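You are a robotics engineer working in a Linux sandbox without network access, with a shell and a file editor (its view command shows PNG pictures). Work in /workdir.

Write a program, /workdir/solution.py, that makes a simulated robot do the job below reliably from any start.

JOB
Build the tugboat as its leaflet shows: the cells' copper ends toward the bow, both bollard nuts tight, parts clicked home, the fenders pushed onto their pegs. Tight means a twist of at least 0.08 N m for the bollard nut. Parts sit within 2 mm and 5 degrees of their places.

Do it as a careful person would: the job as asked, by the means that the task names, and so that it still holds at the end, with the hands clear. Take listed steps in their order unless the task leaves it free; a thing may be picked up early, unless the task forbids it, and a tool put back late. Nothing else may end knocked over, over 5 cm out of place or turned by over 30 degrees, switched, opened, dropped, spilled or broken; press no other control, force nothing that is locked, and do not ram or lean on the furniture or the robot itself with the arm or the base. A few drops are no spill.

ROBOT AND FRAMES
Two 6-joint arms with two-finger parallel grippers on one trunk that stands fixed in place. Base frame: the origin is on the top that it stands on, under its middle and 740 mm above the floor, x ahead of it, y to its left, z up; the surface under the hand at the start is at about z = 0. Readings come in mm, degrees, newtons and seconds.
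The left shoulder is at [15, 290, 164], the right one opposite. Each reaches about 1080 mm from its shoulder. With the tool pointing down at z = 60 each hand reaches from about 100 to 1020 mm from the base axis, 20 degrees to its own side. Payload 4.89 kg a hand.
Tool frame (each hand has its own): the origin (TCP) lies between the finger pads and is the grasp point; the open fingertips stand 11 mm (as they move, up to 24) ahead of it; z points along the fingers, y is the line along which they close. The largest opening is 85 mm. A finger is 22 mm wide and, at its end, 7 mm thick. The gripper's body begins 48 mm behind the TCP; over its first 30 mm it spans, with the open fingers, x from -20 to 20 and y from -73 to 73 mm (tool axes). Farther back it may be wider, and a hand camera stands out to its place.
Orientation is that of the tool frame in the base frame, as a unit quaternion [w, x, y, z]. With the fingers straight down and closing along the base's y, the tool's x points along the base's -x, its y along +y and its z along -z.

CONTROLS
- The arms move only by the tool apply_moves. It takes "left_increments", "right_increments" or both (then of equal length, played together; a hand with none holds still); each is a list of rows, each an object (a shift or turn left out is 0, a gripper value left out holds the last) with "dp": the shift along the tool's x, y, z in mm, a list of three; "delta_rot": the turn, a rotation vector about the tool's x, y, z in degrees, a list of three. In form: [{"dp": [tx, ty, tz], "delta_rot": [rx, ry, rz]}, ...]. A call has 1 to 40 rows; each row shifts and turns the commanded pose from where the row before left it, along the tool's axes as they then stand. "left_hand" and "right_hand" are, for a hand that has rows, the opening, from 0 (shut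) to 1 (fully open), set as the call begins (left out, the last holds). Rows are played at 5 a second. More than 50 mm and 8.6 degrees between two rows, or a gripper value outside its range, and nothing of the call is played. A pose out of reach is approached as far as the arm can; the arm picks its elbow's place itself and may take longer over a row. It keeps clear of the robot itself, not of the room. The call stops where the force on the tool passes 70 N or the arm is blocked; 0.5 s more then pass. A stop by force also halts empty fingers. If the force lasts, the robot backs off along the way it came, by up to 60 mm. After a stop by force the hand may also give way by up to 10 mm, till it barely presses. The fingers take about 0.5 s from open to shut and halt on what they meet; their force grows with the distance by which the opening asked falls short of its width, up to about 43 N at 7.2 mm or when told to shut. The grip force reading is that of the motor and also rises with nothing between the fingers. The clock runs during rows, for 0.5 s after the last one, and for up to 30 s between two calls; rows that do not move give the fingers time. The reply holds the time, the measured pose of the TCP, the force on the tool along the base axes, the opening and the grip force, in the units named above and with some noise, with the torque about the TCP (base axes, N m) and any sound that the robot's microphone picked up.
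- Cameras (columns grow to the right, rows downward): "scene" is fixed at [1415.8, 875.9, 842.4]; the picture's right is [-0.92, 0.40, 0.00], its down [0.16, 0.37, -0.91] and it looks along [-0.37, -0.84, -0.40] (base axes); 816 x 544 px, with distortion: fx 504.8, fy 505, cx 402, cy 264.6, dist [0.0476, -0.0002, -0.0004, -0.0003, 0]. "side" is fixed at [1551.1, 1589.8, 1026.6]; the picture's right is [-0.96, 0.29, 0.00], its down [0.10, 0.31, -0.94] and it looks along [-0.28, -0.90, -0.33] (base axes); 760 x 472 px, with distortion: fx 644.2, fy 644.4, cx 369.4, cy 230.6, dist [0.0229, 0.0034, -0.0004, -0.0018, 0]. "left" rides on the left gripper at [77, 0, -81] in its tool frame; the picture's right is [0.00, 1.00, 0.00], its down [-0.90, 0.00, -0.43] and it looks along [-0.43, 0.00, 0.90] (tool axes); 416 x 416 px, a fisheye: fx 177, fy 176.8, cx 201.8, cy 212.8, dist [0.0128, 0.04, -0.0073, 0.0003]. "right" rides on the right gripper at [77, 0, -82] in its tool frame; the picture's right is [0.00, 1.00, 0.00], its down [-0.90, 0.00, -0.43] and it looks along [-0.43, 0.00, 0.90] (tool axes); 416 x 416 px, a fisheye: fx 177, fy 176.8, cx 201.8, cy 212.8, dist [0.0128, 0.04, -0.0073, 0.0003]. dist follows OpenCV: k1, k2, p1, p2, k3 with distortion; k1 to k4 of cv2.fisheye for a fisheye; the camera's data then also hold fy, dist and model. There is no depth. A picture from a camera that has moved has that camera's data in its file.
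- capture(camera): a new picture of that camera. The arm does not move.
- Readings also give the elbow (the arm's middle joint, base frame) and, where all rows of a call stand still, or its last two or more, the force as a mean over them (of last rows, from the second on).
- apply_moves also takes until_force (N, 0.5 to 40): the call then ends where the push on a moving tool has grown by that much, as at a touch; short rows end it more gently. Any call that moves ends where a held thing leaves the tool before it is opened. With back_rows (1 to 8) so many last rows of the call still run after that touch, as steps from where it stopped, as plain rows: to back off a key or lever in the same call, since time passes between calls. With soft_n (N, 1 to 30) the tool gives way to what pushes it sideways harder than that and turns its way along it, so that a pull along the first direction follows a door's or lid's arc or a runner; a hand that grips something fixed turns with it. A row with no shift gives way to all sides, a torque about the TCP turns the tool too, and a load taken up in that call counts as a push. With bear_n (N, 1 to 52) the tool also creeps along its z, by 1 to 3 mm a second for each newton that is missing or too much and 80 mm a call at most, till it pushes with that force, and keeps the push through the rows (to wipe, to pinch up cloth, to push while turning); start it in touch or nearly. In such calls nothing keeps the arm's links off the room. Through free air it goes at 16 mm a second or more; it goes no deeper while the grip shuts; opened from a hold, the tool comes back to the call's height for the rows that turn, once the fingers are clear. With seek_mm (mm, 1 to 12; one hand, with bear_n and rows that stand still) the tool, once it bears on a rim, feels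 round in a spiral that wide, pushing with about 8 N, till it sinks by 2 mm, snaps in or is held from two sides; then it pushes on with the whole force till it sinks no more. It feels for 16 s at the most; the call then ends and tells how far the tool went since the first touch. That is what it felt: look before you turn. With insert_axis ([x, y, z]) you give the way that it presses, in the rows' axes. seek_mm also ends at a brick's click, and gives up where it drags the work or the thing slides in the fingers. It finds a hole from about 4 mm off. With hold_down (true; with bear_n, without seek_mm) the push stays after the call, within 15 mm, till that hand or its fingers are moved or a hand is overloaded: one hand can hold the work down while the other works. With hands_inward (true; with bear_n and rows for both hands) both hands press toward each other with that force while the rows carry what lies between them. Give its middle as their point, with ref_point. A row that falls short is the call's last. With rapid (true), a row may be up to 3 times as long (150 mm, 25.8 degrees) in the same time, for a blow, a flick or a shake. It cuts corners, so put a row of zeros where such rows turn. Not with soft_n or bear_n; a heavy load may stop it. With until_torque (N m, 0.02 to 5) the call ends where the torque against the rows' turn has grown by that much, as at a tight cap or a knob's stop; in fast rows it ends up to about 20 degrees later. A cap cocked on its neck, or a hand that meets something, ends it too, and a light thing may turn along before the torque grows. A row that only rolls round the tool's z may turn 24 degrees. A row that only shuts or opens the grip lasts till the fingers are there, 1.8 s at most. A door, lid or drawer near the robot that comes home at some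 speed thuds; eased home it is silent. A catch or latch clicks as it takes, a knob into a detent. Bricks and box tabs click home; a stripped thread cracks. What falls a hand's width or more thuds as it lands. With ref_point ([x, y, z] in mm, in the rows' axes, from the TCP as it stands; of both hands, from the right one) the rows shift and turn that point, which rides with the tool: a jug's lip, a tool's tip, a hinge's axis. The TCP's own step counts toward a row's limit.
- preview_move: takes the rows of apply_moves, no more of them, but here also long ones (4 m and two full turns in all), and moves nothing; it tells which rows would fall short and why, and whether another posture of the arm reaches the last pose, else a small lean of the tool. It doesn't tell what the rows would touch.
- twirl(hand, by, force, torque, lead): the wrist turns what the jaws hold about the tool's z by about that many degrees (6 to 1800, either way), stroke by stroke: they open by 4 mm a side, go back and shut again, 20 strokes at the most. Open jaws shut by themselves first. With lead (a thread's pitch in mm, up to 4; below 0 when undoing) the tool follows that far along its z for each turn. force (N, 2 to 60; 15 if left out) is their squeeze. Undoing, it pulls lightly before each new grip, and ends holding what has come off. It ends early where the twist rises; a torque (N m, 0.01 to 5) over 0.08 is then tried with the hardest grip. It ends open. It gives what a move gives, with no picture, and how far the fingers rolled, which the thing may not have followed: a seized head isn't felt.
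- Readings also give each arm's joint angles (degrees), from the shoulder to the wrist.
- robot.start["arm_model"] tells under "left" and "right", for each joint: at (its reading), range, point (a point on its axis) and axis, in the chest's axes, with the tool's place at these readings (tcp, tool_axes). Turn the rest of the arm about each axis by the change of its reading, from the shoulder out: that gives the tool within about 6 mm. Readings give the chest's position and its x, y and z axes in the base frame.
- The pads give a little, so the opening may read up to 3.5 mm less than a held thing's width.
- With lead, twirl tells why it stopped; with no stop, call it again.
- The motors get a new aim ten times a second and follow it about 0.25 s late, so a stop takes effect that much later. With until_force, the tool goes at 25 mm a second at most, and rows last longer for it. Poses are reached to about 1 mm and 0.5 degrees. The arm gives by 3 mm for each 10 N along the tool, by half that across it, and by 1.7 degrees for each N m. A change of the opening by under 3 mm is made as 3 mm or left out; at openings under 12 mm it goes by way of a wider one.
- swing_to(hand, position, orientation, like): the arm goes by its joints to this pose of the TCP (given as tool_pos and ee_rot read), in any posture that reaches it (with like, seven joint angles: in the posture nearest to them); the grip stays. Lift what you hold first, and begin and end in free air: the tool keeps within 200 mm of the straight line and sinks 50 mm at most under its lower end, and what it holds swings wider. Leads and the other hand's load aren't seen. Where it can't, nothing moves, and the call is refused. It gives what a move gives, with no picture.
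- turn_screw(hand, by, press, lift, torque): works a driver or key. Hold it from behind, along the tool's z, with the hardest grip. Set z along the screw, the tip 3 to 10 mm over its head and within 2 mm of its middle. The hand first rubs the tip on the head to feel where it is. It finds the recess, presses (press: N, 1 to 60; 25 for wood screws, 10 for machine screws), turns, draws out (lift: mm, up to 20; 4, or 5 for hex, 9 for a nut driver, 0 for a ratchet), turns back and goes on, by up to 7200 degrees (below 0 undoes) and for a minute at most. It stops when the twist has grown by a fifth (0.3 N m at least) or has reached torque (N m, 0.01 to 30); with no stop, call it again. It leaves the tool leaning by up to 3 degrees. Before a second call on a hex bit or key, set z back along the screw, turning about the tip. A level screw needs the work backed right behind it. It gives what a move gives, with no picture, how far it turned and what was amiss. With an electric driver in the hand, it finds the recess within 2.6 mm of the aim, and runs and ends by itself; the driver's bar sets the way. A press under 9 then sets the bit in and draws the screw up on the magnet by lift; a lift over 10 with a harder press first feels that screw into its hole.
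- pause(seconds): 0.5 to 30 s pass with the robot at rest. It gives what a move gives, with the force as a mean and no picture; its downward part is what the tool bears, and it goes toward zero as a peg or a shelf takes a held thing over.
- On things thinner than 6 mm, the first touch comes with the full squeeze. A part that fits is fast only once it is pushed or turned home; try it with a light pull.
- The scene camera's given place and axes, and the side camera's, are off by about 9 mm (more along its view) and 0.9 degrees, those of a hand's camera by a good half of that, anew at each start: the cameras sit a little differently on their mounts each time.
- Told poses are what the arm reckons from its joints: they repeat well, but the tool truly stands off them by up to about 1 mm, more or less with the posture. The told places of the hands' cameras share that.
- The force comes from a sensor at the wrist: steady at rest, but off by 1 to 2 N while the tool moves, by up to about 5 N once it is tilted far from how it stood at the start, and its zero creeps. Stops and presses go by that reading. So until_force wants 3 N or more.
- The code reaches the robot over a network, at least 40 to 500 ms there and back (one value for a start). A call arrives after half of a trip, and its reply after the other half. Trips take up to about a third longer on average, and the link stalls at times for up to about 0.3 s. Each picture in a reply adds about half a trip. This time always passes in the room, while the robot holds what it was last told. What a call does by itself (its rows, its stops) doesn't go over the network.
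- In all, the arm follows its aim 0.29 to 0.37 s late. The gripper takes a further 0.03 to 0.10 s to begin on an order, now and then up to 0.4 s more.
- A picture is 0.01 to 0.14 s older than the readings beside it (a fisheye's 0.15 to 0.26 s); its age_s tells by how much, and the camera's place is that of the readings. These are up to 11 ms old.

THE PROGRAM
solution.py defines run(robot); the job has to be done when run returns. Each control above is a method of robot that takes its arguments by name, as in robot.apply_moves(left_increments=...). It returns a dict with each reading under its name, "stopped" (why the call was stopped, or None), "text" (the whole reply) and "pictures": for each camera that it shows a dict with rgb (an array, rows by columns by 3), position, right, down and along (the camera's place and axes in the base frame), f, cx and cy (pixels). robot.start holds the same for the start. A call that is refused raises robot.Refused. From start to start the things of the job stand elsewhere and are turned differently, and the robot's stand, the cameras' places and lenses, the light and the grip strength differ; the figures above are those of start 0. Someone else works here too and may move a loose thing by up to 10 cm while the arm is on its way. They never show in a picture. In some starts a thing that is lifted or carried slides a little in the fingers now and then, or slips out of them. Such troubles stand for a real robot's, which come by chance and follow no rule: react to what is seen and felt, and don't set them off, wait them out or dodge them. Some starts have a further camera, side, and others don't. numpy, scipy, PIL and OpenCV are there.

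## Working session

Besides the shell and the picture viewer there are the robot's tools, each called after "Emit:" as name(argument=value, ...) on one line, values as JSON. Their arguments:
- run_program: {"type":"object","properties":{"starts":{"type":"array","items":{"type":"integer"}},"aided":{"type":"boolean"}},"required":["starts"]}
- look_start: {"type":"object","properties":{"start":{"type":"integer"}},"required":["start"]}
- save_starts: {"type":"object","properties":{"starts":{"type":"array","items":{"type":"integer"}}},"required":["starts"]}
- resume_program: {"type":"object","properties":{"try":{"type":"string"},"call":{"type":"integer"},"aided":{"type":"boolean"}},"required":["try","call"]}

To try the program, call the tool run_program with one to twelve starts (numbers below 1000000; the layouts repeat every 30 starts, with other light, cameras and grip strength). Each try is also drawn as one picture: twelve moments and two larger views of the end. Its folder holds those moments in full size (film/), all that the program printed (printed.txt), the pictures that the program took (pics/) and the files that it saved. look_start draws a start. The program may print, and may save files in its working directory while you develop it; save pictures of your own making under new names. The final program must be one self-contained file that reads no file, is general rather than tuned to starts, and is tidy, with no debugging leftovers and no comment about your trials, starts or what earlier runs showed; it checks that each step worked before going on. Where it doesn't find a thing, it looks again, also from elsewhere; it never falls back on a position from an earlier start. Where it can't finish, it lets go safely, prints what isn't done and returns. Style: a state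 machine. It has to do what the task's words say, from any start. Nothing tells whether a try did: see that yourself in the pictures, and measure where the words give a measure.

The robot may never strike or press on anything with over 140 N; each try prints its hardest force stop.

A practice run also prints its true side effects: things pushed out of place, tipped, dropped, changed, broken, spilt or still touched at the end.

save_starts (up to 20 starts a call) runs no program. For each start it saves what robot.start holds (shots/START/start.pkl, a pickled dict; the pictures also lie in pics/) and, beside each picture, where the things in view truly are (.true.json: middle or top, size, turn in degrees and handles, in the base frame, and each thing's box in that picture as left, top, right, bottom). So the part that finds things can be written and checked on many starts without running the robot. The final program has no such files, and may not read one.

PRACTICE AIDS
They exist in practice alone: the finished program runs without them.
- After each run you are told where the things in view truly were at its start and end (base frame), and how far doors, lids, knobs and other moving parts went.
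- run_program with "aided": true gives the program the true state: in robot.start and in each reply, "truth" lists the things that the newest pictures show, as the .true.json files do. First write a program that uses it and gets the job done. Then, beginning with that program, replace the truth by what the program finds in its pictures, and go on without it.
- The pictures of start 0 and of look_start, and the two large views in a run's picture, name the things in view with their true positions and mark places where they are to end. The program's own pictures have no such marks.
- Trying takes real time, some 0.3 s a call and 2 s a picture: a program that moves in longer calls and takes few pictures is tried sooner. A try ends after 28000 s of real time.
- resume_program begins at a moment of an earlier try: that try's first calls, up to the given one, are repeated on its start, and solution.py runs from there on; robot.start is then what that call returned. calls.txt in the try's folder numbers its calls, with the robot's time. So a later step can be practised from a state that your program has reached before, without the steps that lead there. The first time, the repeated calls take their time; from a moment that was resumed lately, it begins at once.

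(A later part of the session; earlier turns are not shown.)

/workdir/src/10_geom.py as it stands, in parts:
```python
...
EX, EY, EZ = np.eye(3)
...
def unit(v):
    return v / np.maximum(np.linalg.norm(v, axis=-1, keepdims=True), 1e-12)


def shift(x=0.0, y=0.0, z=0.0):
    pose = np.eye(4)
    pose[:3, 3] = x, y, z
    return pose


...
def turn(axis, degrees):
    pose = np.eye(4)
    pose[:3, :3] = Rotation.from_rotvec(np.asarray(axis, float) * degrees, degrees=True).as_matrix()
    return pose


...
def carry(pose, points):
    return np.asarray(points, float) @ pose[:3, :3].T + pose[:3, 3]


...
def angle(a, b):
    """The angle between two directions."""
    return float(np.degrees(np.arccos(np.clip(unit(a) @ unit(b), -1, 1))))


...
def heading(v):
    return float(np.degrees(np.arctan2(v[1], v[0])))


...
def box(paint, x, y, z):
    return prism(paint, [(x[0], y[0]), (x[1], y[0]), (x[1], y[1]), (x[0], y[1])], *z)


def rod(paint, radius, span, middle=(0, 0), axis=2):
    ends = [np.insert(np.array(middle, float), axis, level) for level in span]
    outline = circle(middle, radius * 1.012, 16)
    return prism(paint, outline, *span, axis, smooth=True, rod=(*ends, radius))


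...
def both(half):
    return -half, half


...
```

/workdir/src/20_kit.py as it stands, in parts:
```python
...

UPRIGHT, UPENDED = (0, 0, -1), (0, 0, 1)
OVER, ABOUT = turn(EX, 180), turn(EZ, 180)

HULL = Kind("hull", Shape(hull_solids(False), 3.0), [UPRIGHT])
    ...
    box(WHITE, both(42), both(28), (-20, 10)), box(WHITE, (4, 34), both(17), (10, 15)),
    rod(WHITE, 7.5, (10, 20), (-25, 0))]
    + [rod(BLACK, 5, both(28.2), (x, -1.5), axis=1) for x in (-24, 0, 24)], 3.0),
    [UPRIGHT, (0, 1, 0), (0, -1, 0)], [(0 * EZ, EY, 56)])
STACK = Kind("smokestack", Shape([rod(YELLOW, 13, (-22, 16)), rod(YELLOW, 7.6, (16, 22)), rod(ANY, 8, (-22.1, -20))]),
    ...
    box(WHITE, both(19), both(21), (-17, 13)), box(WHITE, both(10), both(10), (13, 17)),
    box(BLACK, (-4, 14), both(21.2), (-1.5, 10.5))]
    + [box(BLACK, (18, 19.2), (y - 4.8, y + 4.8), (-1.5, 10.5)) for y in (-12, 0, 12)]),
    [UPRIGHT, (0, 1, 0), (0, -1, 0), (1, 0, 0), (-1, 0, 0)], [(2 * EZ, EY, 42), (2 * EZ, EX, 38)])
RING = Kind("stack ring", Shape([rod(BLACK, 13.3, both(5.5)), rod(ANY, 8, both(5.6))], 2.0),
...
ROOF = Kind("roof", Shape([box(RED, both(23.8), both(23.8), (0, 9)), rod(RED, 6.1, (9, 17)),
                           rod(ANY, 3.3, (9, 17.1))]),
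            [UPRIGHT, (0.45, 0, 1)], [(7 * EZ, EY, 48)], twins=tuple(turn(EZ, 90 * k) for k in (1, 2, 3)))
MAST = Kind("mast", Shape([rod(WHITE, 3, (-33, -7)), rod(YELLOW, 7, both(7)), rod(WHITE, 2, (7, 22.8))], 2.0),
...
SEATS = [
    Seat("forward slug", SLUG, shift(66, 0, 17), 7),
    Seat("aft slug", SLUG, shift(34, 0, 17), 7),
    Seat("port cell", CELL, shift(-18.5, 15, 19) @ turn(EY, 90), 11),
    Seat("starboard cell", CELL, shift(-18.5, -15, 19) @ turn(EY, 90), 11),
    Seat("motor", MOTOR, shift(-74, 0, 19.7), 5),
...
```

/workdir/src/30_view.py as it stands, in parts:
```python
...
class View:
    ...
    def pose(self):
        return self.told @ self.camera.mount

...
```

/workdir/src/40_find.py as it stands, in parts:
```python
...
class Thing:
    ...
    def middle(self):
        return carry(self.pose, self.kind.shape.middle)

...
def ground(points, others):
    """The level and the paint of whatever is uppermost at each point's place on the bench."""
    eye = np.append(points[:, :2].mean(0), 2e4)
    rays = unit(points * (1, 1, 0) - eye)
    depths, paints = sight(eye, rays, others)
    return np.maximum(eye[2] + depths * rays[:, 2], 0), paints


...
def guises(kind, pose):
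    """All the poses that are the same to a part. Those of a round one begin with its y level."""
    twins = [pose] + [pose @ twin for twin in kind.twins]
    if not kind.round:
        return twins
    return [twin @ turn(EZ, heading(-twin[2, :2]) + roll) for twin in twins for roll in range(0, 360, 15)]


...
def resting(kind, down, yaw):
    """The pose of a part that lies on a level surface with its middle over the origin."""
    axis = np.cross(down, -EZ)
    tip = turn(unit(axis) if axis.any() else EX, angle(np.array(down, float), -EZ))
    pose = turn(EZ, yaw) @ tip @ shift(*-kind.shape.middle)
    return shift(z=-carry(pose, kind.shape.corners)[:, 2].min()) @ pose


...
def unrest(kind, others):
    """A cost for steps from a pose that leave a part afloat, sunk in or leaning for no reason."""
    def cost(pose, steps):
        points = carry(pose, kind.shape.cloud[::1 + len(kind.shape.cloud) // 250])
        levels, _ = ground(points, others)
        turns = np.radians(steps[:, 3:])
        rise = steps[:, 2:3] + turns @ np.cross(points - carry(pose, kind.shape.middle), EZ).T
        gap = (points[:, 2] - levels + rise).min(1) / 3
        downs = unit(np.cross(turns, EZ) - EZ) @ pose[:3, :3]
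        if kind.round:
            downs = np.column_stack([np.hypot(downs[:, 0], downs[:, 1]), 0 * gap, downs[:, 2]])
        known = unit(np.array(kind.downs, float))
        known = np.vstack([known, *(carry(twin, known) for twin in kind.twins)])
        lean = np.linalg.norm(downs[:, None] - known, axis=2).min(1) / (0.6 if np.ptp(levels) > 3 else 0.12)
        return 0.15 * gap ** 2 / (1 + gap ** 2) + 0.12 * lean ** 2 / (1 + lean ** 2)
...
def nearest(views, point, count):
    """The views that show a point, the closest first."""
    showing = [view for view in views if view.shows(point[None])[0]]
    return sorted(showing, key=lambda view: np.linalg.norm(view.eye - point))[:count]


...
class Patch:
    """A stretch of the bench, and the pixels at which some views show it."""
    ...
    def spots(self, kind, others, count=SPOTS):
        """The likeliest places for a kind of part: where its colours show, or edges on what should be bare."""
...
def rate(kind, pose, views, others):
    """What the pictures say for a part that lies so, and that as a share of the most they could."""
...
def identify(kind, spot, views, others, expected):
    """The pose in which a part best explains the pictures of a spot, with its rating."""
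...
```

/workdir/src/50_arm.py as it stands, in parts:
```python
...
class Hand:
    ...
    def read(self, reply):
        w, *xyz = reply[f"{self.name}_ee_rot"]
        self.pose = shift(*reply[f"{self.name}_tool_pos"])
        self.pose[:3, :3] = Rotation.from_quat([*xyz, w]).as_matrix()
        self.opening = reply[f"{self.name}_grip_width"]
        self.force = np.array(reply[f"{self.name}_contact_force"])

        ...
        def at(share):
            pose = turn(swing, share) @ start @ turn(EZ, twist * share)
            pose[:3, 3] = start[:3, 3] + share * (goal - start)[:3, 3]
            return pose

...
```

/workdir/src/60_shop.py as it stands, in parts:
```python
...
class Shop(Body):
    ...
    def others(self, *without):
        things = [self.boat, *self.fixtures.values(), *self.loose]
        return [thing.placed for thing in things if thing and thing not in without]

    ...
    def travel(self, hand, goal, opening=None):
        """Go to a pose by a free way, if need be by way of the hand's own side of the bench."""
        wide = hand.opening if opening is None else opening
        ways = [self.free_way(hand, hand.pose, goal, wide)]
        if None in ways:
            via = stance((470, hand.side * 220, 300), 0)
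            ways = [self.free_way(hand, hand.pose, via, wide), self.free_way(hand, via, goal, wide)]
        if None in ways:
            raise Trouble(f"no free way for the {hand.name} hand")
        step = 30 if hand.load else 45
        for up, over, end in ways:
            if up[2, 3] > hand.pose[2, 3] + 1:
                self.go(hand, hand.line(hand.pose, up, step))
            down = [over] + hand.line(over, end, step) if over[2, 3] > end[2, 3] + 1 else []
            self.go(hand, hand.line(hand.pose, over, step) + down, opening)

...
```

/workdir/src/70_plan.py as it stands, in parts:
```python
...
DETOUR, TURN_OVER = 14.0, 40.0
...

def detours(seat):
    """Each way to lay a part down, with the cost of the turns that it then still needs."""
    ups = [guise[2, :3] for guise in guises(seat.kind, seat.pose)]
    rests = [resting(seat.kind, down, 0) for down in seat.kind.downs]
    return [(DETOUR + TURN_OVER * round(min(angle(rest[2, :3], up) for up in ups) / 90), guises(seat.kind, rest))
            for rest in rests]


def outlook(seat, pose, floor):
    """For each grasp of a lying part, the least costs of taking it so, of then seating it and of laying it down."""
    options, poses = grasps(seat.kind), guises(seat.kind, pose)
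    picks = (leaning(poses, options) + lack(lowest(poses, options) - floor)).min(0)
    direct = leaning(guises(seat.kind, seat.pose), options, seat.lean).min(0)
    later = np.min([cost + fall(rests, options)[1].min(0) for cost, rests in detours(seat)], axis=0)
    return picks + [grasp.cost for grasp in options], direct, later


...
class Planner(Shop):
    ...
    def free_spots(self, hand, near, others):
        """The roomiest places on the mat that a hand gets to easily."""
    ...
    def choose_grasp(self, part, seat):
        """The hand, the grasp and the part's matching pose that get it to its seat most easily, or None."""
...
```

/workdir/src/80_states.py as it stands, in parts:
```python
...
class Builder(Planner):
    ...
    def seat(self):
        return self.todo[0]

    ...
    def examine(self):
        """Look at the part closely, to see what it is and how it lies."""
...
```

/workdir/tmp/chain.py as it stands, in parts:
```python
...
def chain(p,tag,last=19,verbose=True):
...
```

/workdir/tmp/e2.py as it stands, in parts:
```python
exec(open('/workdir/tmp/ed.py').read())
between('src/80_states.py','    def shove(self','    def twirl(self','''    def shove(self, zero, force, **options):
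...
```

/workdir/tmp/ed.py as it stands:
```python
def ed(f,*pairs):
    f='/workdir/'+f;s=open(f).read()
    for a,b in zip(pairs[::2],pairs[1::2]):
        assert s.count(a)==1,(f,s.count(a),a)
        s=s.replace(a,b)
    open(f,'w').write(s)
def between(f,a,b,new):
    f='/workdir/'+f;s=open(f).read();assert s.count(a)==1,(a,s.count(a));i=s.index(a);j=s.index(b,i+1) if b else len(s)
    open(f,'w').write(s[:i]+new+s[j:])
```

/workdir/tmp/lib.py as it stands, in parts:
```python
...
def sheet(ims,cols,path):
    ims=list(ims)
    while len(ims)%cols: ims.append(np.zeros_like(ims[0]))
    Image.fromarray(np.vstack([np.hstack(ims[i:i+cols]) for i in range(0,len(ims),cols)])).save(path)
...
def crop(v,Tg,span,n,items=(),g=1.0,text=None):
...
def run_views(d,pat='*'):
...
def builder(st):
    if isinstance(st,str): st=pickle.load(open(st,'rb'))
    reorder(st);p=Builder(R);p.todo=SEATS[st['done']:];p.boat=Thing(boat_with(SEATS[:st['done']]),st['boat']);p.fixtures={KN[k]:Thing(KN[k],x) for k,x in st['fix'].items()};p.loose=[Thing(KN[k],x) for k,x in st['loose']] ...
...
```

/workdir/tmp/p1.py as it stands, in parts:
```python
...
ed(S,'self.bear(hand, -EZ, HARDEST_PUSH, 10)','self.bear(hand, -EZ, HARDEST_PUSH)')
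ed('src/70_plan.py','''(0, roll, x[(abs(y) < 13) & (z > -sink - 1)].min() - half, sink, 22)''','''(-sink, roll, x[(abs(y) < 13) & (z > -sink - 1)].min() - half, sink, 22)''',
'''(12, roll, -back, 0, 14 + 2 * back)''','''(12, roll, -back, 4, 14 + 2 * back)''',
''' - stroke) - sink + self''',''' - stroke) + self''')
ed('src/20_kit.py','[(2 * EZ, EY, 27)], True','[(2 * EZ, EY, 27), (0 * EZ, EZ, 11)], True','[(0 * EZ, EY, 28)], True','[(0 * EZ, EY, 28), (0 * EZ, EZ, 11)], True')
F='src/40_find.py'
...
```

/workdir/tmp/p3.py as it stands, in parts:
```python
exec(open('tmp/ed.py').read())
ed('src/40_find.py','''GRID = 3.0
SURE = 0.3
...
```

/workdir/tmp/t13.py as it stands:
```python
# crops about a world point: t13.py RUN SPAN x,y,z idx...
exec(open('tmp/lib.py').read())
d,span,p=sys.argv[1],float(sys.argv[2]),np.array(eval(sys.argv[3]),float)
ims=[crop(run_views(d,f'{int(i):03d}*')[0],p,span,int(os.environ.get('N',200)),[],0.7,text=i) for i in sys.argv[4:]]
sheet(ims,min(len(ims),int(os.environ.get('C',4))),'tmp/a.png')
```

View /workdir/tmp/a.png

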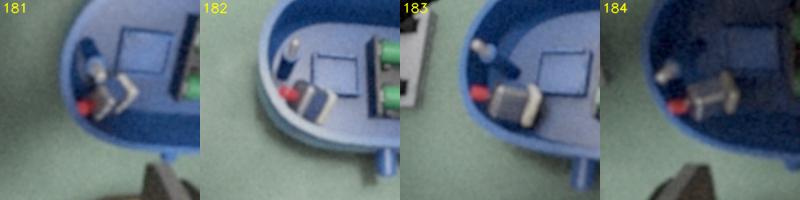

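```bash
cd /workdir; export OMP_NUM_THREADS=1 OPENBLAS_NUM_THREADS=1; awk '/== .* aft slug/{exit} 1' runs/027_start66/trace.txt | grep -vE "^    (ease|feel6|bear)" | cut -c1-165 | tail -28
```

```text
  calibrate>survey v4 cpu11 leaflet [ 334.9 -101. ] 4.0
  survey>choose v18 cpu74 
== 0 forward slug call 79 t116
  examine>pick v36 cpu3 slug [ 515.1 -255.    20. ] up [-0.0, 0.0, 1.0] dtrue [-0.1 -0.   0. ] tilt 0
    grip 0 -> w19.9 at [ 514.8 -255.1   43.3] F[-0.4 -0.4  0.7]
  pick>route v39 cpu1 r tilt 0 yaw -119 load [-0.   0.  23.3] ry [  0. 179.   0.]
  DROP slug at [ 515.3 -254.7   74.4] boat frame [-145.2  -56.9   65.4]
  align TROUBLE Slipped('let go for a test') t183 v40
  recover>hunt v40 cpu0 
  hunt>examine v40 cpu1 slug [ 515.4 -255.3   19.6] up [0.0, -0.0, 1.0] dtrue [-0.4  0.3  0.4] tilt 0
  examine>pick v44 cpu4 slug [ 514.7 -254.9   20. ] up [-0.0, 0.0, 1.0] dtrue [ 0.3 -0.1  0. ] tilt 0
    grip 0 -> w19.6 at [ 514.7 -254.5   43.7] F[0.  0.  0.6]
  pick>route v47 cpu1 r tilt 0 yaw 100 load [ 0.7  0.  23.7] ry [180.   0.  -0.]
  DROP slug at [ 486.  -150.1   81.6] boat frame [-40.5 -28.1  72.6]
  align TROUBLE Slipped('let go for a test') t231 v48
  recover>hunt v48 cpu0 
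  hunt>choose v48 cpu10 slug [ 514.8 -255.1   20. ] up [0.0, -0.0, 1.0] dtrue [82.2 -8.9  0. ] tilt 0
== 0 forward slug call 133 t239
  examine>pick v52 cpu3 slug [ 597.  -264.2   20. ] up [-0.0, 0.0, 1.0] dtrue [0.  0.2 0. ] tilt 0
    grip 0 -> w19.9 at [ 597.  -264.4   43.6] F[-0.7 -0.3  0.2]
  pick>route v55 cpu1 r tilt 0 yaw 5 load [-0.1  0.  23.6] ry [  0. 180.   0.]
  align>insert v56 cpu3 r tilt 0 yaw 76 load [-0.1  0.  23.6] slip 0.11/0.15 [-0.2 -0.   0.9] [ 0.  -4.5 -0. ] boat [ 455.9 -110.6] 88.5 dtrue [-0.4 -0.2  0.3]
    feel4.0 r err [-0.5 -0.1  0.1] F[ 0.3 -0.4  0.3] w19.9 row 4 (right hand): TOUCH 
  insert>check v58 cpu0 
  check>judge v58 cpu2 off [-0.1 -0.  -1.1] 0.36 free [-0.2 -0.  -0.8] ang 5 0.40 boat [ 456.4 -110.1] 88.4 true [-0.9  0.2 -0. ]
    feel4.0 r at [458.4 -43.5  60.7] F[ 0.4 -0.3  0.7] w0.0 row 5 (right hand): TOUCH 
  press>check v60 cpu0 
  check>judge v60 cpu2 off [-0.1  0.1 -0.9] 0.41 free [-0.2  0.4 -0.7] ang 4 0.38 boat [ 457.5 -109.7] 88.3 true [-0.3  0.4 -0. ]
```

```bash
cd /workdir; export OMP_NUM_THREADS=1 OPENBLAS_NUM_THREADS=1; timeout 100 python tmp/t13.py 027_start66 130 427,-169,25 48 49 50 51; cat tmp/t8.py
```

```text
exec(open('tmp/lib.py').read())
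d=sys.argv[1];i=int(sys.argv[2]);at=np.array(eval(sys.argv[3]),float)
V=[run_views(d,f'{k:03d}*')[0] for k in range(i,i+4)];p=builder(V[0].state);k=p.seat.kind;others=p.others()
print([v.name for v in V],k.name,'leaflet',p.fixtures[LEAFLET].pose[:3,3])
tr=[t for t in V[0].truth if t['name'].endswith(k.name)];print([(t['centre'],t['yaw'],t['tilt']) for t in tr])
patch=Patch(V,at[:2],(150,150),others,200)
for s in patch.spots(k,8,others)+[np.array(t['centre']) for t in tr]:
    vs=nearest(V,s,4);tot,sh,pose=identify(k,s,vs,others,[])
    print(s.round(),len(vs),'tot %.1f share %.2f'%(tot,sh),carry(pose,k.shape.middle).round(1),pose[2,:3].round(2),'unrest',unrest(k,others)(pose,np.zeros((1,6))))
pose=p.boat.pose@p.seat.pose
print('seat',rate(k,pose,V,others),unrest(k,others)(pose,np.zeros((1,6))),scores(k.shape,pose,V,others=others))
q=polish(k,pose,V,others);print('seat polished',rate(k,q,V,others),q[:3,3],unrest(k,others)(q,np.zeros((1,6))))
q=climb(k.shape,pose,V,(2,2,3,6,6,6),others);print('seat climbed',rate(k,q,V,others),q[:3,3],unrest(k,others)(q,np.zeros((1,6))),scores(k.shape,q,V,others=others))
```

View /workdir/tmp/a.png

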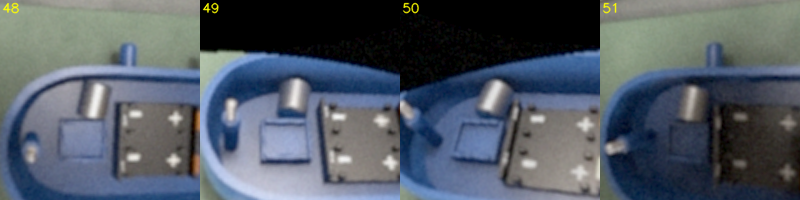

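```bash
cd /workdir; export OMP_NUM_THREADS=1 OPENBLAS_NUM_THREADS=1; cat > tmp/t8.py <<'E'
exec(open('tmp/lib.py').read())
d=sys.argv[1];i=int(sys.argv[2]);at=np.array(eval(sys.argv[3]),float)
V=[run_views(d,f'{k:03d}*')[0] for k in range(i,i+4)];p=builder(V[0].state);k=p.seat.kind;others=p.others()
print([v.name for v in V],k.name,'boat',p.boat.pose[:3,3],heading(p.boat.pose[:2,0]))
tr=[t for t in V[0].truth if t['name'].endswith(k.name)];print([(t['centre'],t['yaw'],t['tilt']) for t in tr])
patch=Patch(V,at[:2],(150,150),others,200)
S=patch.spots(k,others)
for t in tr: print('nearest spots',[(n,round(np.linalg.norm((s-t['centre'])[:2]))) for n,s in enumerate(S) if np.linalg.norm((s-t['centre'])[:2])<25])
for s in S[:6]+[np.array(t['centre']) for t in tr]:
    vs=nearest(V,s,4);tot,sh,pose=identify(k,s,vs,others,[])
    print(s.round(),len(vs),'tot %.1f share %.2f'%(tot,sh),carry(pose,k.shape.middle).round(1),pose[2,:3].round(2),'unrest',unrest(k,others)(pose,np.zeros((1,6))))
ims=[crop(v,carry(pose,k.shape.middle),90,200,[(k.shape,pose),p.boat.placed],0.7) for v in V];sheet(ims,4,'tmp/a.png')
E
timeout 300 python tmp/t8.py 027_start66 48 486,-150; timeout 300 python tmp/t8.py 027_start60 181 451,-184
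```

```text
['v048_r_hunt', 'v049_r_hunt', 'v050_r_hunt', 'v051_r_hunt'] slug boat [ 457.79 -109.7     9.01] 90.22102637811717
[([428.0, -173.0, 25.0], -103.0, 90), ([597.0, -264.0, 20.0], -133.0, 0)]
nearest spots [(10, 1), (17, 24)]
nearest spots [(12, 11)]
[ 510. -114.    9.] 4 tot -1.0 share -0.00 [ 512.8 -114.5   15.7] [-1.    0.05  0.02] unrest [0.15]
[510. -81.   9.] 4 tot -123.2 share -0.78 [512.2 -91.3   8.2] [-1.   -0.07  0.01] unrest [0.15]
[ 507. -132.    9.] 4 tot -4.9 share -0.03 [ 511.1 -123.7    9.7] [-0.1  -0.06  0.99] unrest [0.15]
[507. -63.   9.] 4 tot -161.1 share -1.08 [499.3 -61.4   8.9] [-0.1   0.1   0.99] unrest [0.16]
[ 510. -165.    9.] 4 tot -21.9 share -0.14 [ 508.5 -164.3   12.7] [-0.93  0.35 -0.1 ] unrest [0.15]
[501. -45.   9.] 4 tot -47.0 share -0.30 [498.8 -57.1   9.4] [-0.1   0.15  0.98] unrest [0.16]
[ 428. -173.   25.] 4 tot 21.2 share 0.05 [ 427.7 -173.6   23.6] [-0.99 -0.1   0.01] unrest [0.15]
[ 597. -264.   20.] 4 tot -8.4 share -0.03 [ 591.5 -258.9   42. ] [ 0.02 -0.06  1.  ] unrest [0.]
['v181_r_hunt', 'v182_r_hunt', 'v183_r_hunt', 'v184_r_hunt'] motor boat [ 456.15 -110.19    8.96] 85.87526881838929
[([473.0, -205.0, 40.0], 87.0, 127)]
nearest spots [(1, 17), (5, 22)]
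[ 508. -115.    9.] 4 tot -56.8 share -0.16 [ 505.5 -111.2   15.4] [-0.01  0.04  1.  ] unrest [0.15]
[ 490. -208.   51.] 4 tot -122.7 share -0.16 [ 475.4 -196.    33.2] [-1.   -0.   -0.03] unrest [0.01]
[ 505. -172.    9.] 4 tot -279.9 share -1.02 [ 497.4 -186.6    5.4] [-0.01 -0.99 -0.1 ] unrest [0.15]
[ 508. -139.    9.] 4 tot -53.8 share -0.14 [ 506.7 -136.9   22.4] [-0.02 -1.    0.05] unrest [0.15]
[511. -82.   9.] 4 tot -124.6 share -0.36 [504.8 -76.7  19.6] [ 0.08 -0.99 -0.07] unrest [0.15]
[ 478. -226.    9.] 4 tot -24.6 share -0.07 [ 485.5 -213.7   11.5] [-0.08 -0.99  0.12] unrest [0.16]
[ 473. -205.   40.] 4 tot -75.8 share -0.11 [ 473.2 -211.5   33.3] [-0.97  0.23  0.05] unrest [0.17]
```

```bash
cd /workdir; sed -n 330,367p runs/027_start67/trace.txt | grep -vE "^    (ease|feel6|bear)" | cut -c1-175
```

```text
== 4 forward port fender call 1071 t2350
  examine>pick v311 cpu3 fender [ 413.  -217.5   27.3] up [-0.98, 0.18, -0.02] dtrue [-0.   0.5 -0.3] tilt 90
    grip 0 -> w23.5 at [ 422.4 -217.1   47.8] F[0.  1.3 1.7]
  pick>route v314 cpu17 r tilt 6 yaw 0 load [ 7.2  0.  21.5] ry [ 135.    0. -119.]
  DROP fender at [ 409.9 -184.4   96.5] boat frame [-225.    52.    87.4]
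  align TROUBLE Slipped('let go for a test') t2406 v315
  recover>hunt v315 cpu0 
  hunt>examine v315 cpu1 fender [ 353.3 -187.3   13.7] up [-1.0, -0.02, 0.0] dtrue [-0.3  1.3  0.3] tilt 90
  examine>pick v319 cpu3 fender [ 353.2 -186.9   14.1] up [-1.0, 0.0, 0.0] dtrue [-0.2  0.9 -0.1] tilt 90
    grip 0 -> w23.5 at [ 345.8 -185.3   26.8] F[-0.9  0.2  1. ]
  pick>route v322 cpu10 r tilt 0 yaw 176 load [ 7.3  0.  12.7] ry [ -0. -90.  -0.]
  align TROUBLE Strayed('the boat is not where it was') t2470 v323
  seek_boat>route v325 cpu3 
  align TROUBLE Strayed('the boat is not where it was') t2496 v328
  seek_boat>route v330 cpu3 
  align TROUBLE Strayed('the boat is not where it was') t2520 v333
  seek_boat>route v335 cpu3 
  align TROUBLE Strayed('the boat is not where it was') t2544 v338
  seek_boat>route v340 cpu3 
  align TROUBLE Strayed('the boat is not where it was') t2570 v343
  seek_boat>route v345 cpu3 
  align TROUBLE Strayed('the boat is not where it was') t2595 v348
  seek_boat>route v350 cpu3 
  align TROUBLE Strayed('the boat is not where it was') t2620 v353
  seek_boat>route v355 cpu3 
  align TROUBLE Strayed('the boat is not where it was') t2644 v358
  seek_boat>route v360 cpu3 
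  align TROUBLE Strayed('the boat is not where it was') t2668 v363
  seek_boat>route v365 cpu3 
  align TROUBLE Strayed('the boat is not where it was') t2692 v368
  seek_boat>route v370 cpu3 
  align TROUBLE Strayed('the boat is not where it was') t2715 v373
  seek_boat>route v375 cpu3 
  align TROUBLE Strayed('the boat is not where it was') t2739 v378
  GAVEUP forward port fender
    feel3.5 r at [574.3 -76.7  35.8] F[-0.6  0.5  0.3] w23.5 row 6 (right hand): TOUCH 
```

```bash
cd /workdir; cat tmp/ed.py; cat src/30_view.py | grep -nE "^def |^class |^    def |^[A-Z_, ]+ =" ; sed -n '/^def scores/,/^def fit/p' src/30_view.py; cat tmp/chain.py
```

```text
def ed(f,*pairs):
    f='/workdir/'+f;s=open(f).read()
    for a,b in zip(pairs[::2],pairs[1::2]):
        assert s.count(a)==1,(f,s.count(a),a)
        s=s.replace(a,b)
    open(f,'w').write(s)
def between(f,a,b,new):
    f='/workdir/'+f;s=open(f).read();assert s.count(a)==1,(a,s.count(a));i=s.index(a);j=s.index(b,i+1) if b else len(s)
    open(f,'w').write(s[:i]+new+s[j:])
8:LOOKS = {
32:MAT_TINT = np.array([0.95, 1.11, 0.94])
33:COLOUR_AXES = (np.linspace(-1.5, 2.0, 141), np.linspace(-1.6, 1.3, 88), np.linspace(-1.8, 1.2, 16))
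36:def streak(colours, start, end, tint, light):
45:def densities():
55:def sample(image, uv):
64:def sureness(strength):
69:class Camera:
75:class View:
78:    FIELD = 63.0
79:    WAYS = 8
81:    def __init__(self, picture, camera, tool, opening):
96:    def pose(self):
100:    def eye(self):
103:    def _bent(self, theta):
107:    def pixels(self, points):
114:    def flow(self, points):
119:    def shows(self, points):
126:    def features(self):
138:    def colours(self):
147:    def ridges(self):
159:    def rays(self):
167:    def backdrop(self, others):
186:    def sees(self, points, others):
191:    def odds(self, paints, cells, others):
197:    def bare(self, others):
202:    def cells(self, uv):
208:    def find_edges(self, uv, across, reach):
226:def sight(eye, rays, others):
239:def hidden(points, eye, shape, pose):
243:class Outline:
246:    def __init__(self, shape, pose, view, others=()):
263:    def equations(self, view, reach, about):
271:def displaced(uv, flow, levers, steps):
278:def scores(shape, pose, views, steps=np.zeros((1, 6)), others=()):
308:def blotchiness(shape, pose, views, middle, reach, others):
328:def fit(shape, pose, views, slack, others=(), reaches=(2.5, 2, 1.5), axes=np.eye(3)):
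345:def climb(shape, pose, views, spread, others=(), rounds=5, cost=None, axes=np.eye(3)):
361:def calibrate(shape, pose, views):
369:    def misses(step):
def scores(shape, pose, views, steps=np.zeros((1, 6)), others=()):
    """How well the pictures bear out a shape after each small step, and the most they could."""
    about = carry(pose, shape.middle)
    total, most = np.zeros(len(steps)), 0.0
    for view in views:
        edge = Outline(shape, pose, view, others)
        cells = view.cells(displaced(edge.uv, edge.flow, edge.points - about, steps))
        way = np.rint(np.arctan2(edge.across[:, 1], edge.across[:, 0]) / np.pi * view.WAYS).astype(int)
        weight, bar = edge.length * np.where(edge.contrast, 1, 0.5), np.where(edge.contrast, 0.4, 0.25)
        total += (view.ridges[way % view.WAYS, cells] / np.float32(255) - bar) @ weight
        most += (1 - bar) @ weight

        eye = carry(inverse(pose), view.eye)
        skin = shape.skin[((eye - shape.skin[:, :3]) * shape.skin[:, 3:6]).sum(1) > 0]
        thinning = 1 + len(skin) // 400
        skin = skin[::thinning]
        points = carry(pose, skin[:, :3])
        seen = view.sees(points, others) & ~hidden(points, view.eye, shape, pose) & (skin[:, 7] != ANY)
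        skin, points = skin[seen], points[seen]
        uv, flow = view.flow(points)
        normals = skin[:, 3:6] @ pose[:3, :3].T
        pixels = np.abs((np.cross(flow[:, 0], flow[:, 1]) * normals).sum(1)) * skin[:, 6] * thinning
        cells = view.cells(displaced(uv, flow, points - about, steps))
        pixels *= min(0.1, 0.3 * edge.length.sum() / (pixels.sum() + 1))
        paints, behind = skin[:, 7].astype(int), view.backdrop(others)[1][view.cells(uv)]
        total += view.odds(paints, cells, others) @ pixels
        most += np.select([behind == paints, (behind == BENCH) & (paints == STEEL)], [0, 0.6], 2) @ pixels
    return total, most


def blotchiness(shape, pose, views, middle, reach, others):
    """How uneven the pictures' colours are within each face of a placed shape, and in the ground round it."""
    disc = np.array([uv for uv in itertools.product(np.linspace(-reach, reach, 64), repeat=2) if np.hypot(*uv) < reach])
    total = 0.0
    for view in views:
        sideways = unit(np.cross(middle - view.eye, view.pose[:3, 1]))
        points = middle + disc @ np.array([sideways, np.cross(unit(middle - view.eye), sideways)])
        points = points[view.shows(points)]
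        uv, eye, rays = view.pixels(points), carry(inverse(pose), view.eye), unit(points - view.eye) @ pose[:3, :3]
        behind, labels = (layer[view.cells(uv)] for layer in view.backdrop(others))
        depths, labels = shape.cast(eye, rays)[0], labels.astype(int)
        met = depths < behind + 4
        labels[met] = NOTHING + 1 + shape.faces(eye + rays[met] * depths[met, None])
        colours = np.log(sample(view.smooth, uv) + 15)
        colours += 6 * (colours - colours.mean(1, keepdims=True))
        means = np.column_stack([np.bincount(labels, channel) / np.bincount(labels).clip(1) for channel in colours.T])
        total += np.log(np.linalg.norm(colours - means[labels], axis=1).sum() + 1)
    return total


def fit(shape, pose, views, slack, others=(), reaches=(2.5, 2, 1.5), axes=np.eye(3)):
# offline chain of plans from a saved state: chain.py RUN [first seat] [last seat]
exec(open('tmp/lib.py').read())
def chain(p,tag,last=19,verbose=True):
    for h in p.hands: h.pose=stance((480,h.side*500,300),0)
    out=[]
    while p.todo and SEATS.index(p.todo[0])<last:
        s=p.seat;c=[t for t in p.loose if t.kind is s.kind];steps=[];t0=time.time();p.shunned=[]
        if c:
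            part=min(c,key=lambda part:p.strain(p.handy(part.middle),stance(part.middle,0)))
            for k in range(7):
                try: h,g,pose=p.choose_grasp(part,s)
                except Trouble:
                    by=p.slide_needed()
                    if by and 'slide' not in steps[-1:]: L=p.fixtures[LEAFLET];L.pose=shift(y=by)@L.pose;steps.append('slide');continue
                    steps.append('NOWAY');break
                T=pose@g.tool;p.loose.remove(part);p.hand=h;p.hold(h,Thing(s.kind,inverse(g.tool)),g);h.pose=raised(T,25);h.opening=g.width
                nxt=p.route();steps.append(f'{h.name[0]}{slant(T):.0f}')
                if nxt==p.align:
                    A=p.seated_tool(s.entry+8);steps.append(f'S{slant(A):.0f}')
                    if p.free_way(h,h.pose,raised(A,45),g.width) is None: steps.append('via')
                    break
                c,pose=p.place_to_lay(np.inf,True)
                if pose is None: steps.append('NOLAY');break
                p.shunned.append((h,pose@g.tool));steps.append(f'L{slant(pose@g.tool):.0f}')
                if p.free_way(h,h.pose,raised(pose@g.tool,20),g.width) is None: steps.append('via')
                part=Thing(s.kind,raised(pose,MAT_TOP-carry(pose,s.kind.shape.corners)[:,2].min()));p.loose.append(part);h.load=None;h.pose=stance((480,h.side*500,300),0)
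            else: steps.append('LOOP')
            if part in p.loose: p.loose.remove(part)
            for h in p.hands: h.load=None;h.pose=stance((480,h.side*500,300),0)
        else: steps.append('none')
        if len(steps)!=2 or time.time()-t0>10: out.append(f"{s.name}: {' '.join(steps)} ({time.time()-t0:.0f}s)")
        p.tick_off()
    print(tag,' | '.join(out),flush=True)
if __name__=='__main__':
  first,last=int(sys.argv[1]),int(sys.argv[2])
  for d in sys.argv[3:]:
    f=sorted(glob.glob(f'runs/{d}/c*_{first}.st'))
    if f: chain(builder(f[0]),d,last)
```

```bash
cd /workdir; cp -r src tmp/src_027; cat > tmp/e.py <<'E'
exec(open('/workdir/tmp/ed.py').read())
ed('src/20_kit.py',
'''    rod(WHITE, 7.5, (10, 20), (-25, 0))]
    + [rod(BLACK, 5, both(28.2), (x, -1.5), axis=1) for x in (-24, 0, 24)], 3.0),
    [UPRIGHT, (0, 1, 0), (0, -1, 0)], [(0 * EZ, EY, 56)])''',
'''    rod(WHITE, 7.5, (10, 20), (-25, 0)), box(ANY, both(38.3), both(24.3), (-20.1, -19))]
    + [rod(BLACK, 5, both(28.2), (x, -1.5), axis=1) for x in (-24, 0, 24)], 3.0),
    [UPRIGHT, (0.08, 0, 1), *SIDES], [(0 * EZ, EY, 56), ((0, 24, -5), EZ, 30), ((0, -24, -5), EZ, 30)])''',
'''    box(BLACK, (-4, 14), both(21.2), (-1.5, 10.5))]''',
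'''    box(BLACK, (-4, 14), both(21.2), (-1.5, 10.5)), box(ANY, both(15.3), both(17.3), (-17.1, -16))]''',
'''    [UPRIGHT, (0, 1, 0), (0, -1, 0), (1, 0, 0), (-1, 0, 0)], [(2 * EZ''','''    [UPRIGHT, UPENDED, *SIDES], [(2 * EZ''',
'''                           rod(ANY, 3.3, (9, 17.1))]),
            [UPRIGHT, (0.45, 0, 1)], [(7 * EZ, EY, 48)], twins=tuple(turn(EZ, 90 * k) for k in (1, 2, 3)))''',
'''                           rod(ANY, 3.3, (9, 17.1)), box(ANY, both(10.8), both(10.8), (-0.1, 1))]),
            [UPRIGHT, UPENDED, (0.45, 0, 1), (1, 0, 0)], [(7 * EZ, EY, 48), (3 * EZ, EY, 48)],
            twins=tuple(turn(EZ, 90 * k) for k in (1, 2, 3)))''',
'''UPRIGHT, UPENDED = (0, 0, -1), (0, 0, 1)
''','''UPRIGHT, UPENDED = (0, 0, -1), (0, 0, 1)
SIDES = (0, 1, 0), (0, -1, 0), (1, 0, 0), (-1, 0, 0)
''')
between('src/70_plan.py','def detours(seat):','def outlook(','''def detours(seat):
    """Each way to lay a part down, with the cost of the quarter turns that it then still needs."""
    kind, found = seat.kind, []
    for down in kind.downs:
        rest = resting(kind, down, 0)
        up = min((guise[2, :3] for guise in guises(kind, seat.pose)), key=lambda up: angle(rest[2, :3], up))
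        hinged = kind.round or any(abs(axis @ up) + abs(axis @ rest[2, :3]) < 0.3 for _, axis, _ in kind.grips)
        found.append((DETOUR + TURN_OVER * (round(angle(rest[2, :3], up) / 90) + (not hinged)), guises(kind, rest)))
    return found


''')
ed('src/40_find.py','''        levels, _ = ground(points, others)
        turns = np.radians(steps[:, 3:])
        rise = steps[:, 2:3] + turns @ np.cross(points - carry(pose, kind.shape.middle), EZ).T
''','''        levers = points - carry(pose, kind.shape.middle)
        levels, _ = ground(points - 2.5 * unit(levers * (1, 1, 0)), others)
        turns = np.radians(steps[:, 3:])
        rise = steps[:, 2:3] + turns @ np.cross(levers, EZ).T
''')
ed('src/60_shop.py','step = 30 if hand.load else 45','step = 22 if hand.load else 45')
E
python tmp/e.py; grep -n "def unit" -A4 src/10_geom.py
cat > tmp/chain2.py <<'E'
# chain2.py RUN SEAT: plan chains from every resting pose of that seat's part
exec(open('tmp/chain.py').read().split("if __name__")[0].replace("try: h,g,pose=p.choose_grasp(part,s)\n                except Trouble:","try: h,g,pose=p.choose_grasp(part,s)\n                except TypeError:").replace("if len(steps)!=2 or time.time()-t0>10: ",""))
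d=sys.argv[1]
for first in map(int,sys.argv[2:]):
  f=sorted(glob.glob(f'runs/{d}/c*_{first}.st'))[0]
  for down in SEATS[first].kind.downs:
    for yaw in (20,130):
        p=builder(f);k=p.seat.kind;t=[t for t in p.loose if t.kind is k][0];p.loose.remove(t)
        spot=p.free_spots(p.left,t.middle,p.others())[0];p.loose=[x for x in p.loose if x.kind is not k]+[Thing(k,shift(*spot)@resting(k,down,yaw))]
        chain(p,f'{down} {yaw}',first+1)
E
export OMP_NUM_THREADS=1 OPENBLAS_NUM_THREADS=1; (timeout 500 python tmp/chain2.py 026_start54 9 > tmp/o1.txt 2>&1 &  timeout 500 python tmp/chain2.py 026_start54 13 11 > tmp/o2.txt 2>&1; wait); cat tmp/o1.txt tmp/o2.txt
```

```text
10:def unit(v):
11-    return v / np.maximum(np.linalg.norm(v, axis=-1, keepdims=True), 1e-12)
12-
13-
14-def shift(x=0.0, y=0.0, z=0.0):
(0, 0, -1) 20 cabin: l0 S0 (1s)
(0, 0, -1) 130 cabin: l0 S0 (1s)
(0.08, 0, 1) 20 cabin: l40 L45 l45 L45 l0 S0 (8s)
(0.08, 0, 1) 130 cabin: l40 L45 l45 L45 l0 S0 (8s)
(0, 1, 0) 20 cabin: l45 L45 l45 L45 l0 S0 (8s)
(0, 1, 0) 130 cabin: l45 L45 l45 L45 l0 S0 (8s)
(0, -1, 0) 20 cabin: l45 L45 l45 L45 l0 S0 (8s)
(0, -1, 0) 130 cabin: l45 L45 l45 L45 l0 S0 (9s)
(1, 0, 0) 20 cabin: l45 L45 l0 S0 (5s)
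(1, 0, 0) 130 cabin: l45 L45 l0 S0 (5s)
(-1, 0, 0) 20 cabin: l45 L45 l0 S0 (4s)
(-1, 0, 0) 130 cabin: l45 L45 l0 S0 (5s)
(0, 0, -1) 20 roof: l0 S0 (1s)
(0, 0, -1) 130 roof: l0 S0 (0s)
(0, 0, 1) 20 roof: l45 L45 l45 L45 l0 S0 (3s)
(0, 0, 1) 130 roof: l45 L45 l45 L45 l0 S0 (3s)
(0.45, 0, 1) 20 roof: l36 L30 l45 L45 l0 S0 (3s)
(0.45, 0, 1) 130 roof: l28 L38 l45 L45 l0 S0 (3s)
(1, 0, 0) 20 roof: l45 L45 l0 S0 (2s)
(1, 0, 0) 130 roof: r45 L45 l0 S0 (2s)
(0, 0, -1) 20 wheelhouse: l0 S0 (1s)
(0, 0, -1) 130 wheelhouse: l0 S0 (0s)
(0, 0, 1) 20 wheelhouse: l38 L52 l45 L45 l0 S0 (5s)
(0, 0, 1) 130 wheelhouse: l38 L53 l45 L45 l0 S0 (5s)
(0, 1, 0) 20 wheelhouse: l45 L45 l0 S0 (3s)
(0, 1, 0) 130 wheelhouse: l45 L45 l0 S0 (3s)
(0, -1, 0) 20 wheelhouse: l45 L45 l0 S0 (3s)
(0, -1, 0) 130 wheelhouse: l45 L45 l0 S0 (3s)
(1, 0, 0) 20 wheelhouse: l45 L45 l0 S0 (3s)
(1, 0, 0) 130 wheelhouse: l45 L45 l0 S0 (3s)
(-1, 0, 0) 20 wheelhouse: l37 L52 l0 S0 (3s)
(-1, 0, 0) 130 wheelhouse: l45 L45 l0 S0 (3s)
```

```bash
cd /workdir; cat tmp/t12.py; cat tmp/bench.py | head -30; du -sh runs; df -h . | tail -1
```

```text
exec(open('tmp/lib.py').read())
# replay a state offline on stored views: t12.py RUN STATE FIRSTVIEW NVIEWS [code]
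d,state,i,n=sys.argv[1],sys.argv[2],int(sys.argv[3]),int(sys.argv[4])
V=[run_views(d,f'{k:03d}*')[0] for k in range(i,i+n)];p=builder(V[0].state);k=p.seat.kind
p.close_ups=lambda *a,**kw:V;p.look=lambda *a,**kw:V;p.hand=p.right
aim=np.mean([carry(v.tool,(5,0,45)) for v in V],axis=0)
c=[t for t in p.loose if t.kind is k];p.part=min(c,key=lambda t:np.linalg.norm(t.middle-aim)) if c else None
if len(sys.argv)>5: exec(sys.argv[5])
t0=time.process_time();nx=getattr(p,state)()
tr=[t for t in V[0].truth or [] if t['name'].endswith(k.name)]
print(d,[v.name for v in V][0],'->',nx.__name__,'cpu %.0f'%(time.process_time()-t0),p.part and (p.part.kind.name,p.part.middle.round(1),'yaw %.0f'%heading(p.part.pose[:2,0]),p.part.pose[2,:3].round(2),'share %.2f'%rate(p.part.kind,p.part.pose,V,p.others(p.part))[1]),'proud',p.proud,'TRUE',[(t['centre'],t['yaw'],t['tilt']) for t in tr])
exec(open('tmp/lib.py').read())
for d in sys.argv[1:]:
    fs=sorted(glob.glob(f'runs/{d}/v*.pkl'));i0=next(i for i,f in enumerate(fs) if 'survey' in f);i1=i0
    while i1<len(fs) and 'survey' in fs[i1] and i1-i0<18: i1+=1
    V=[run_views(d,os.path.basename(f)[1:4]+'*')[0] for f in fs[i0:i1]]
    if not V[0].truth: continue
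    p=builder(V[0].state);mat=p.fixtures[WORKMAT].pose;others=p.others(*p.loose);t0=time.process_time()
    T={}
    for v in V:
        for t in v.truth:
            k=[k for k in KN if t['name'].endswith(k)]
            if k and k[0] not in('mat','bench','leaflet') and not any(a==k[0] and np.linalg.norm(np.subtract(b,t['centre']))<8 for a,b in T): T[k[0],tuple(t['centre'])]=1
    found=take_stock(p.wanted,Patch(V,mat[:2,3]+(10,0),(200,480),others),mat,others)
    miss=[(a,b) for a,b in T if not any(f.kind.name==a and np.linalg.norm(f.middle-b)<10 for f in found)]
    odd=[(f.kind.name,f.middle.round().tolist()) for f in found if any(a==f.kind.name for a,b in T) and not any(a==f.kind.name and np.linalg.norm(f.middle-b)<10 for a,b in T)]
    sh=[(f.kind.name[:4],round(rate(f.kind,f.pose,nearest(V,f.middle,4),others+[g.placed for g in found if g is not f])[1],2)) for f in found]
    print(d,len(found),f'{time.process_time()-t0:.0f}s miss',miss,'odd',odd,'low',[f'{a}{b}' for a,b in sh if b<0.36],flush=True)
14G	runs
/dev/vda        252G   15G   67G  19% /
```

```bash
cd /workdir; cat > tmp/regress.py <<'E'
# regress.py KINDS RUNS..: replay examine on stored views, compare with the truth
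exec(open('tmp/lib.py').read())
import re
kinds=sys.argv[1].split(',')
for d in sys.argv[2:]:
    d=os.path.basename(d);L=open(f'runs/{d}/trace.txt').read().split('\n')
    for line in L:
        m=re.match(r'  examine>pick v(\d+) cpu\d+ ([a-z ]+) \[([^\]]*)\] up (\[[^\]]*\])',line)
        if not m or m[2] not in kinds: continue
        i=int(m[1]);at=np.array(m[3].split(),float);up=np.array(eval(m[4]));V=[]
        for k in range(i,i+3):
            if glob.glob(f'runs/{d}/v{k:03d}_*examine.pkl'): V+=run_views(d,f'{k:03d}*')
        if len(V)<2: continue
        p=builder(V[0].state);c=[t for t in p.loose if t.kind.name==m[2]]
        if not c: continue
        p.close_ups=lambda *a,**kw:V;p.hand=p.right;p.part=min(c,key=lambda t:np.linalg.norm(t.middle-at))
        t0=time.process_time();nx=p.examine();t=p.part
        tr=[x for x in V[0].truth or [] if x['name'].endswith(m[2])];x=min(tr,key=lambda x:np.linalg.norm(x['centre']-at)) if tr else None
        same=np.linalg.norm(t.middle-at)<1.5 and abs(abs(t.pose[2,2])-abs(up[2]))<0.1 and (t.pose[2,2]*up[2]>-0.1 or t.kind.twins and t.kind.name!='roof')
        print('ok ' if same and nx.__name__=='pick' else 'DIFF',d,i,m[2],nx.__name__,'cpu%.0f'%(time.process_time()-t0),'share %.2f'%rate(t.kind,t.pose,V,p.others(t))[1],*([] if same else [at,up,'->',t.middle.round(1),t.pose[2,:3].round(2),'true',x and (x['centre'],x['tilt'])]),flush=True)
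E
export OMP_NUM_THREADS=1 OPENBLAS_NUM_THREADS=1; (timeout 560 python tmp/regress.py cabin,roof,wheelhouse runs/026* > tmp/o1.txt 2>&1 &  timeout 560 python tmp/regress.py cabin,roof,wheelhouse runs/027_start{61,70,63,65,68,69,71} > tmp/o2.txt 2>&1; wait); cat tmp/o1.txt tmp/o2.txt | grep -c "^ok"; cat tmp/o1.txt tmp/o2.txt | grep -v "^ok"; grep "^ok" tmp/o1.txt | awk '{print $4,$6,$8}' | sort | tr '\n' ';'
```

```text
64
DIFF 026_start31 113 cabin examine cpu8 share 0.69
DIFF 027_start61 151 roof pick cpu4 share 0.93 [457.   99.2  25.3] [-0.01  0.02  1.  ] -> [456.7  99.4  17.6] [-0.  0. -1.] true None
DIFF 027_start61 157 roof pick cpu4 share 0.92 [551.6   2.2  25.4] [-0.01  0.01  1.  ] -> [551.6   2.3  17.6] [-0. -0. -1.] true None
DIFF 027_start61 163 roof pick cpu4 share 0.93 [545.8   8.3  25.1] [0.03 0.   1.  ] -> [545.6   8.   17.6] [-0. -0. -1.] true None
DIFF 027_start61 169 roof pick cpu4 share 0.95 [551.4   1.8  25.5] [-0.02  0.02  1.  ] -> [551.2   1.7  17.6] [-0. -0. -1.] true None
DIFF 027_start61 175 roof pick cpu4 share 0.95 [551.6   2.1  25.3] [ 0.01 -0.01  1.  ] -> [551.5   2.1  17.6] [-0. -0. -1.] true None
DIFF 027_start61 181 roof pick cpu4 share 0.93 [551.9   8.   25.4] [-0.03  0.01  1.  ] -> [551.6   7.9  17.6] [-0. -0. -1.] true None
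DIFF 027_start70 115 cabin hunt cpu3 share 0.31
DIFF 027_start70 119 cabin hunt cpu3 share 0.30 [462.3   0.2  90.2] [-0.14 -0.06  0.99] -> [460.7  -2.4  83.7] [-0.07 -0.02 -1.  ] true ([461.0, -2.0, 84.0], 176)
DIFF 027_start70 123 cabin pick cpu6 share 0.76 [415.9 141.9  36. ] [-0.11 -0.03  0.99] -> [416.6 141.9  27.5] [-0.08 -0.   -1.  ] true ([417.0, 142.0, 28.0], 176)
DIFF 027_start70 127 cabin pick cpu6 share 0.76 [416.1 142.   36.1] [-0.12 -0.02  0.99] -> [416.9 141.9  27.5] [-0.08 -0.   -1.  ] true ([417.0, 142.0, 28.0], 176)
DIFF 027_start70 133 cabin pick cpu6 share 0.75 [417.6 144.2  29. ] [-0. -0.  1.] -> [417.5 142.7  27.6] [-0.08  0.   -1.  ] true ([418.0, 143.0, 28.0], 176)
DIFF 027_start70 139 cabin pick cpu6 share 0.71 [431.  192.2  29. ] [-0. -0.  1.] -> [430.2 190.8  27.5] [-0.08  0.   -1.  ] true ([430.0, 191.0, 28.0], 176)
DIFF 027_start70 145 cabin pick cpu6 share 0.69 [429.7 192.7  29. ] [ 0. -0.  1.] -> [431.1 191.   27.5] [-0.08  0.   -1.  ] true ([431.0, 192.0, 28.0], 176)
DIFF 027_start70 149 cabin pick cpu6 share 0.70 [430.  191.7  29. ] [-0. -0.  1.] -> [431.1 191.1  27.5] [-0.08 -0.   -1.  ] true ([431.0, 192.0, 28.0], 176)
DIFF 027_start70 155 cabin pick cpu6 share 0.75 [ 568.6 -126.2   29. ] [ 0. -0.  1.] -> [ 568.4 -128.6   27.6] [-0.08 -0.   -1.  ] true ([568.0, -128.0, 28.0], 176)
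DIFF 027_start63 147 cabin hunt cpu3 share 0.31
DIFF 027_start65 141 wheelhouse pick cpu5 share 0.73 [520.  164.7  30. ] [ 0.03 -0.02  1.  ] -> [519.9 164.4  26. ] [ 0. -0. -1.] true ([520.0, 166.0, 26.0], 180)
cabin cpu6 0.77;cabin cpu6 0.77;cabin cpu6 0.80;cabin cpu6 0.84;cabin cpu6 0.85;cabin cpu6 0.86;cabin cpu6 0.88;cabin cpu6 0.88;cabin cpu7 0.63;roof cpu3 0.93;roof cpu3 0.95;roof cpu3 0.96;roof cpu3 0.96;roof cpu4 0.92;roof cpu4 0.93;roof cpu4 0.93;roof cpu4 0.95;roof cpu4 0.96;wheelhouse cpu5 0.77;wheelhouse cpu5 0.77;wheelhouse cpu5 0.79;wheelhouse cpu5 0.80;wheelhouse cpu5 0.82;wheelhouse cpu5 0.85;wheelhouse cpu5 0.87;wheelhouse cpu6 0.62;wheelhouse cpu6 0.74;
```

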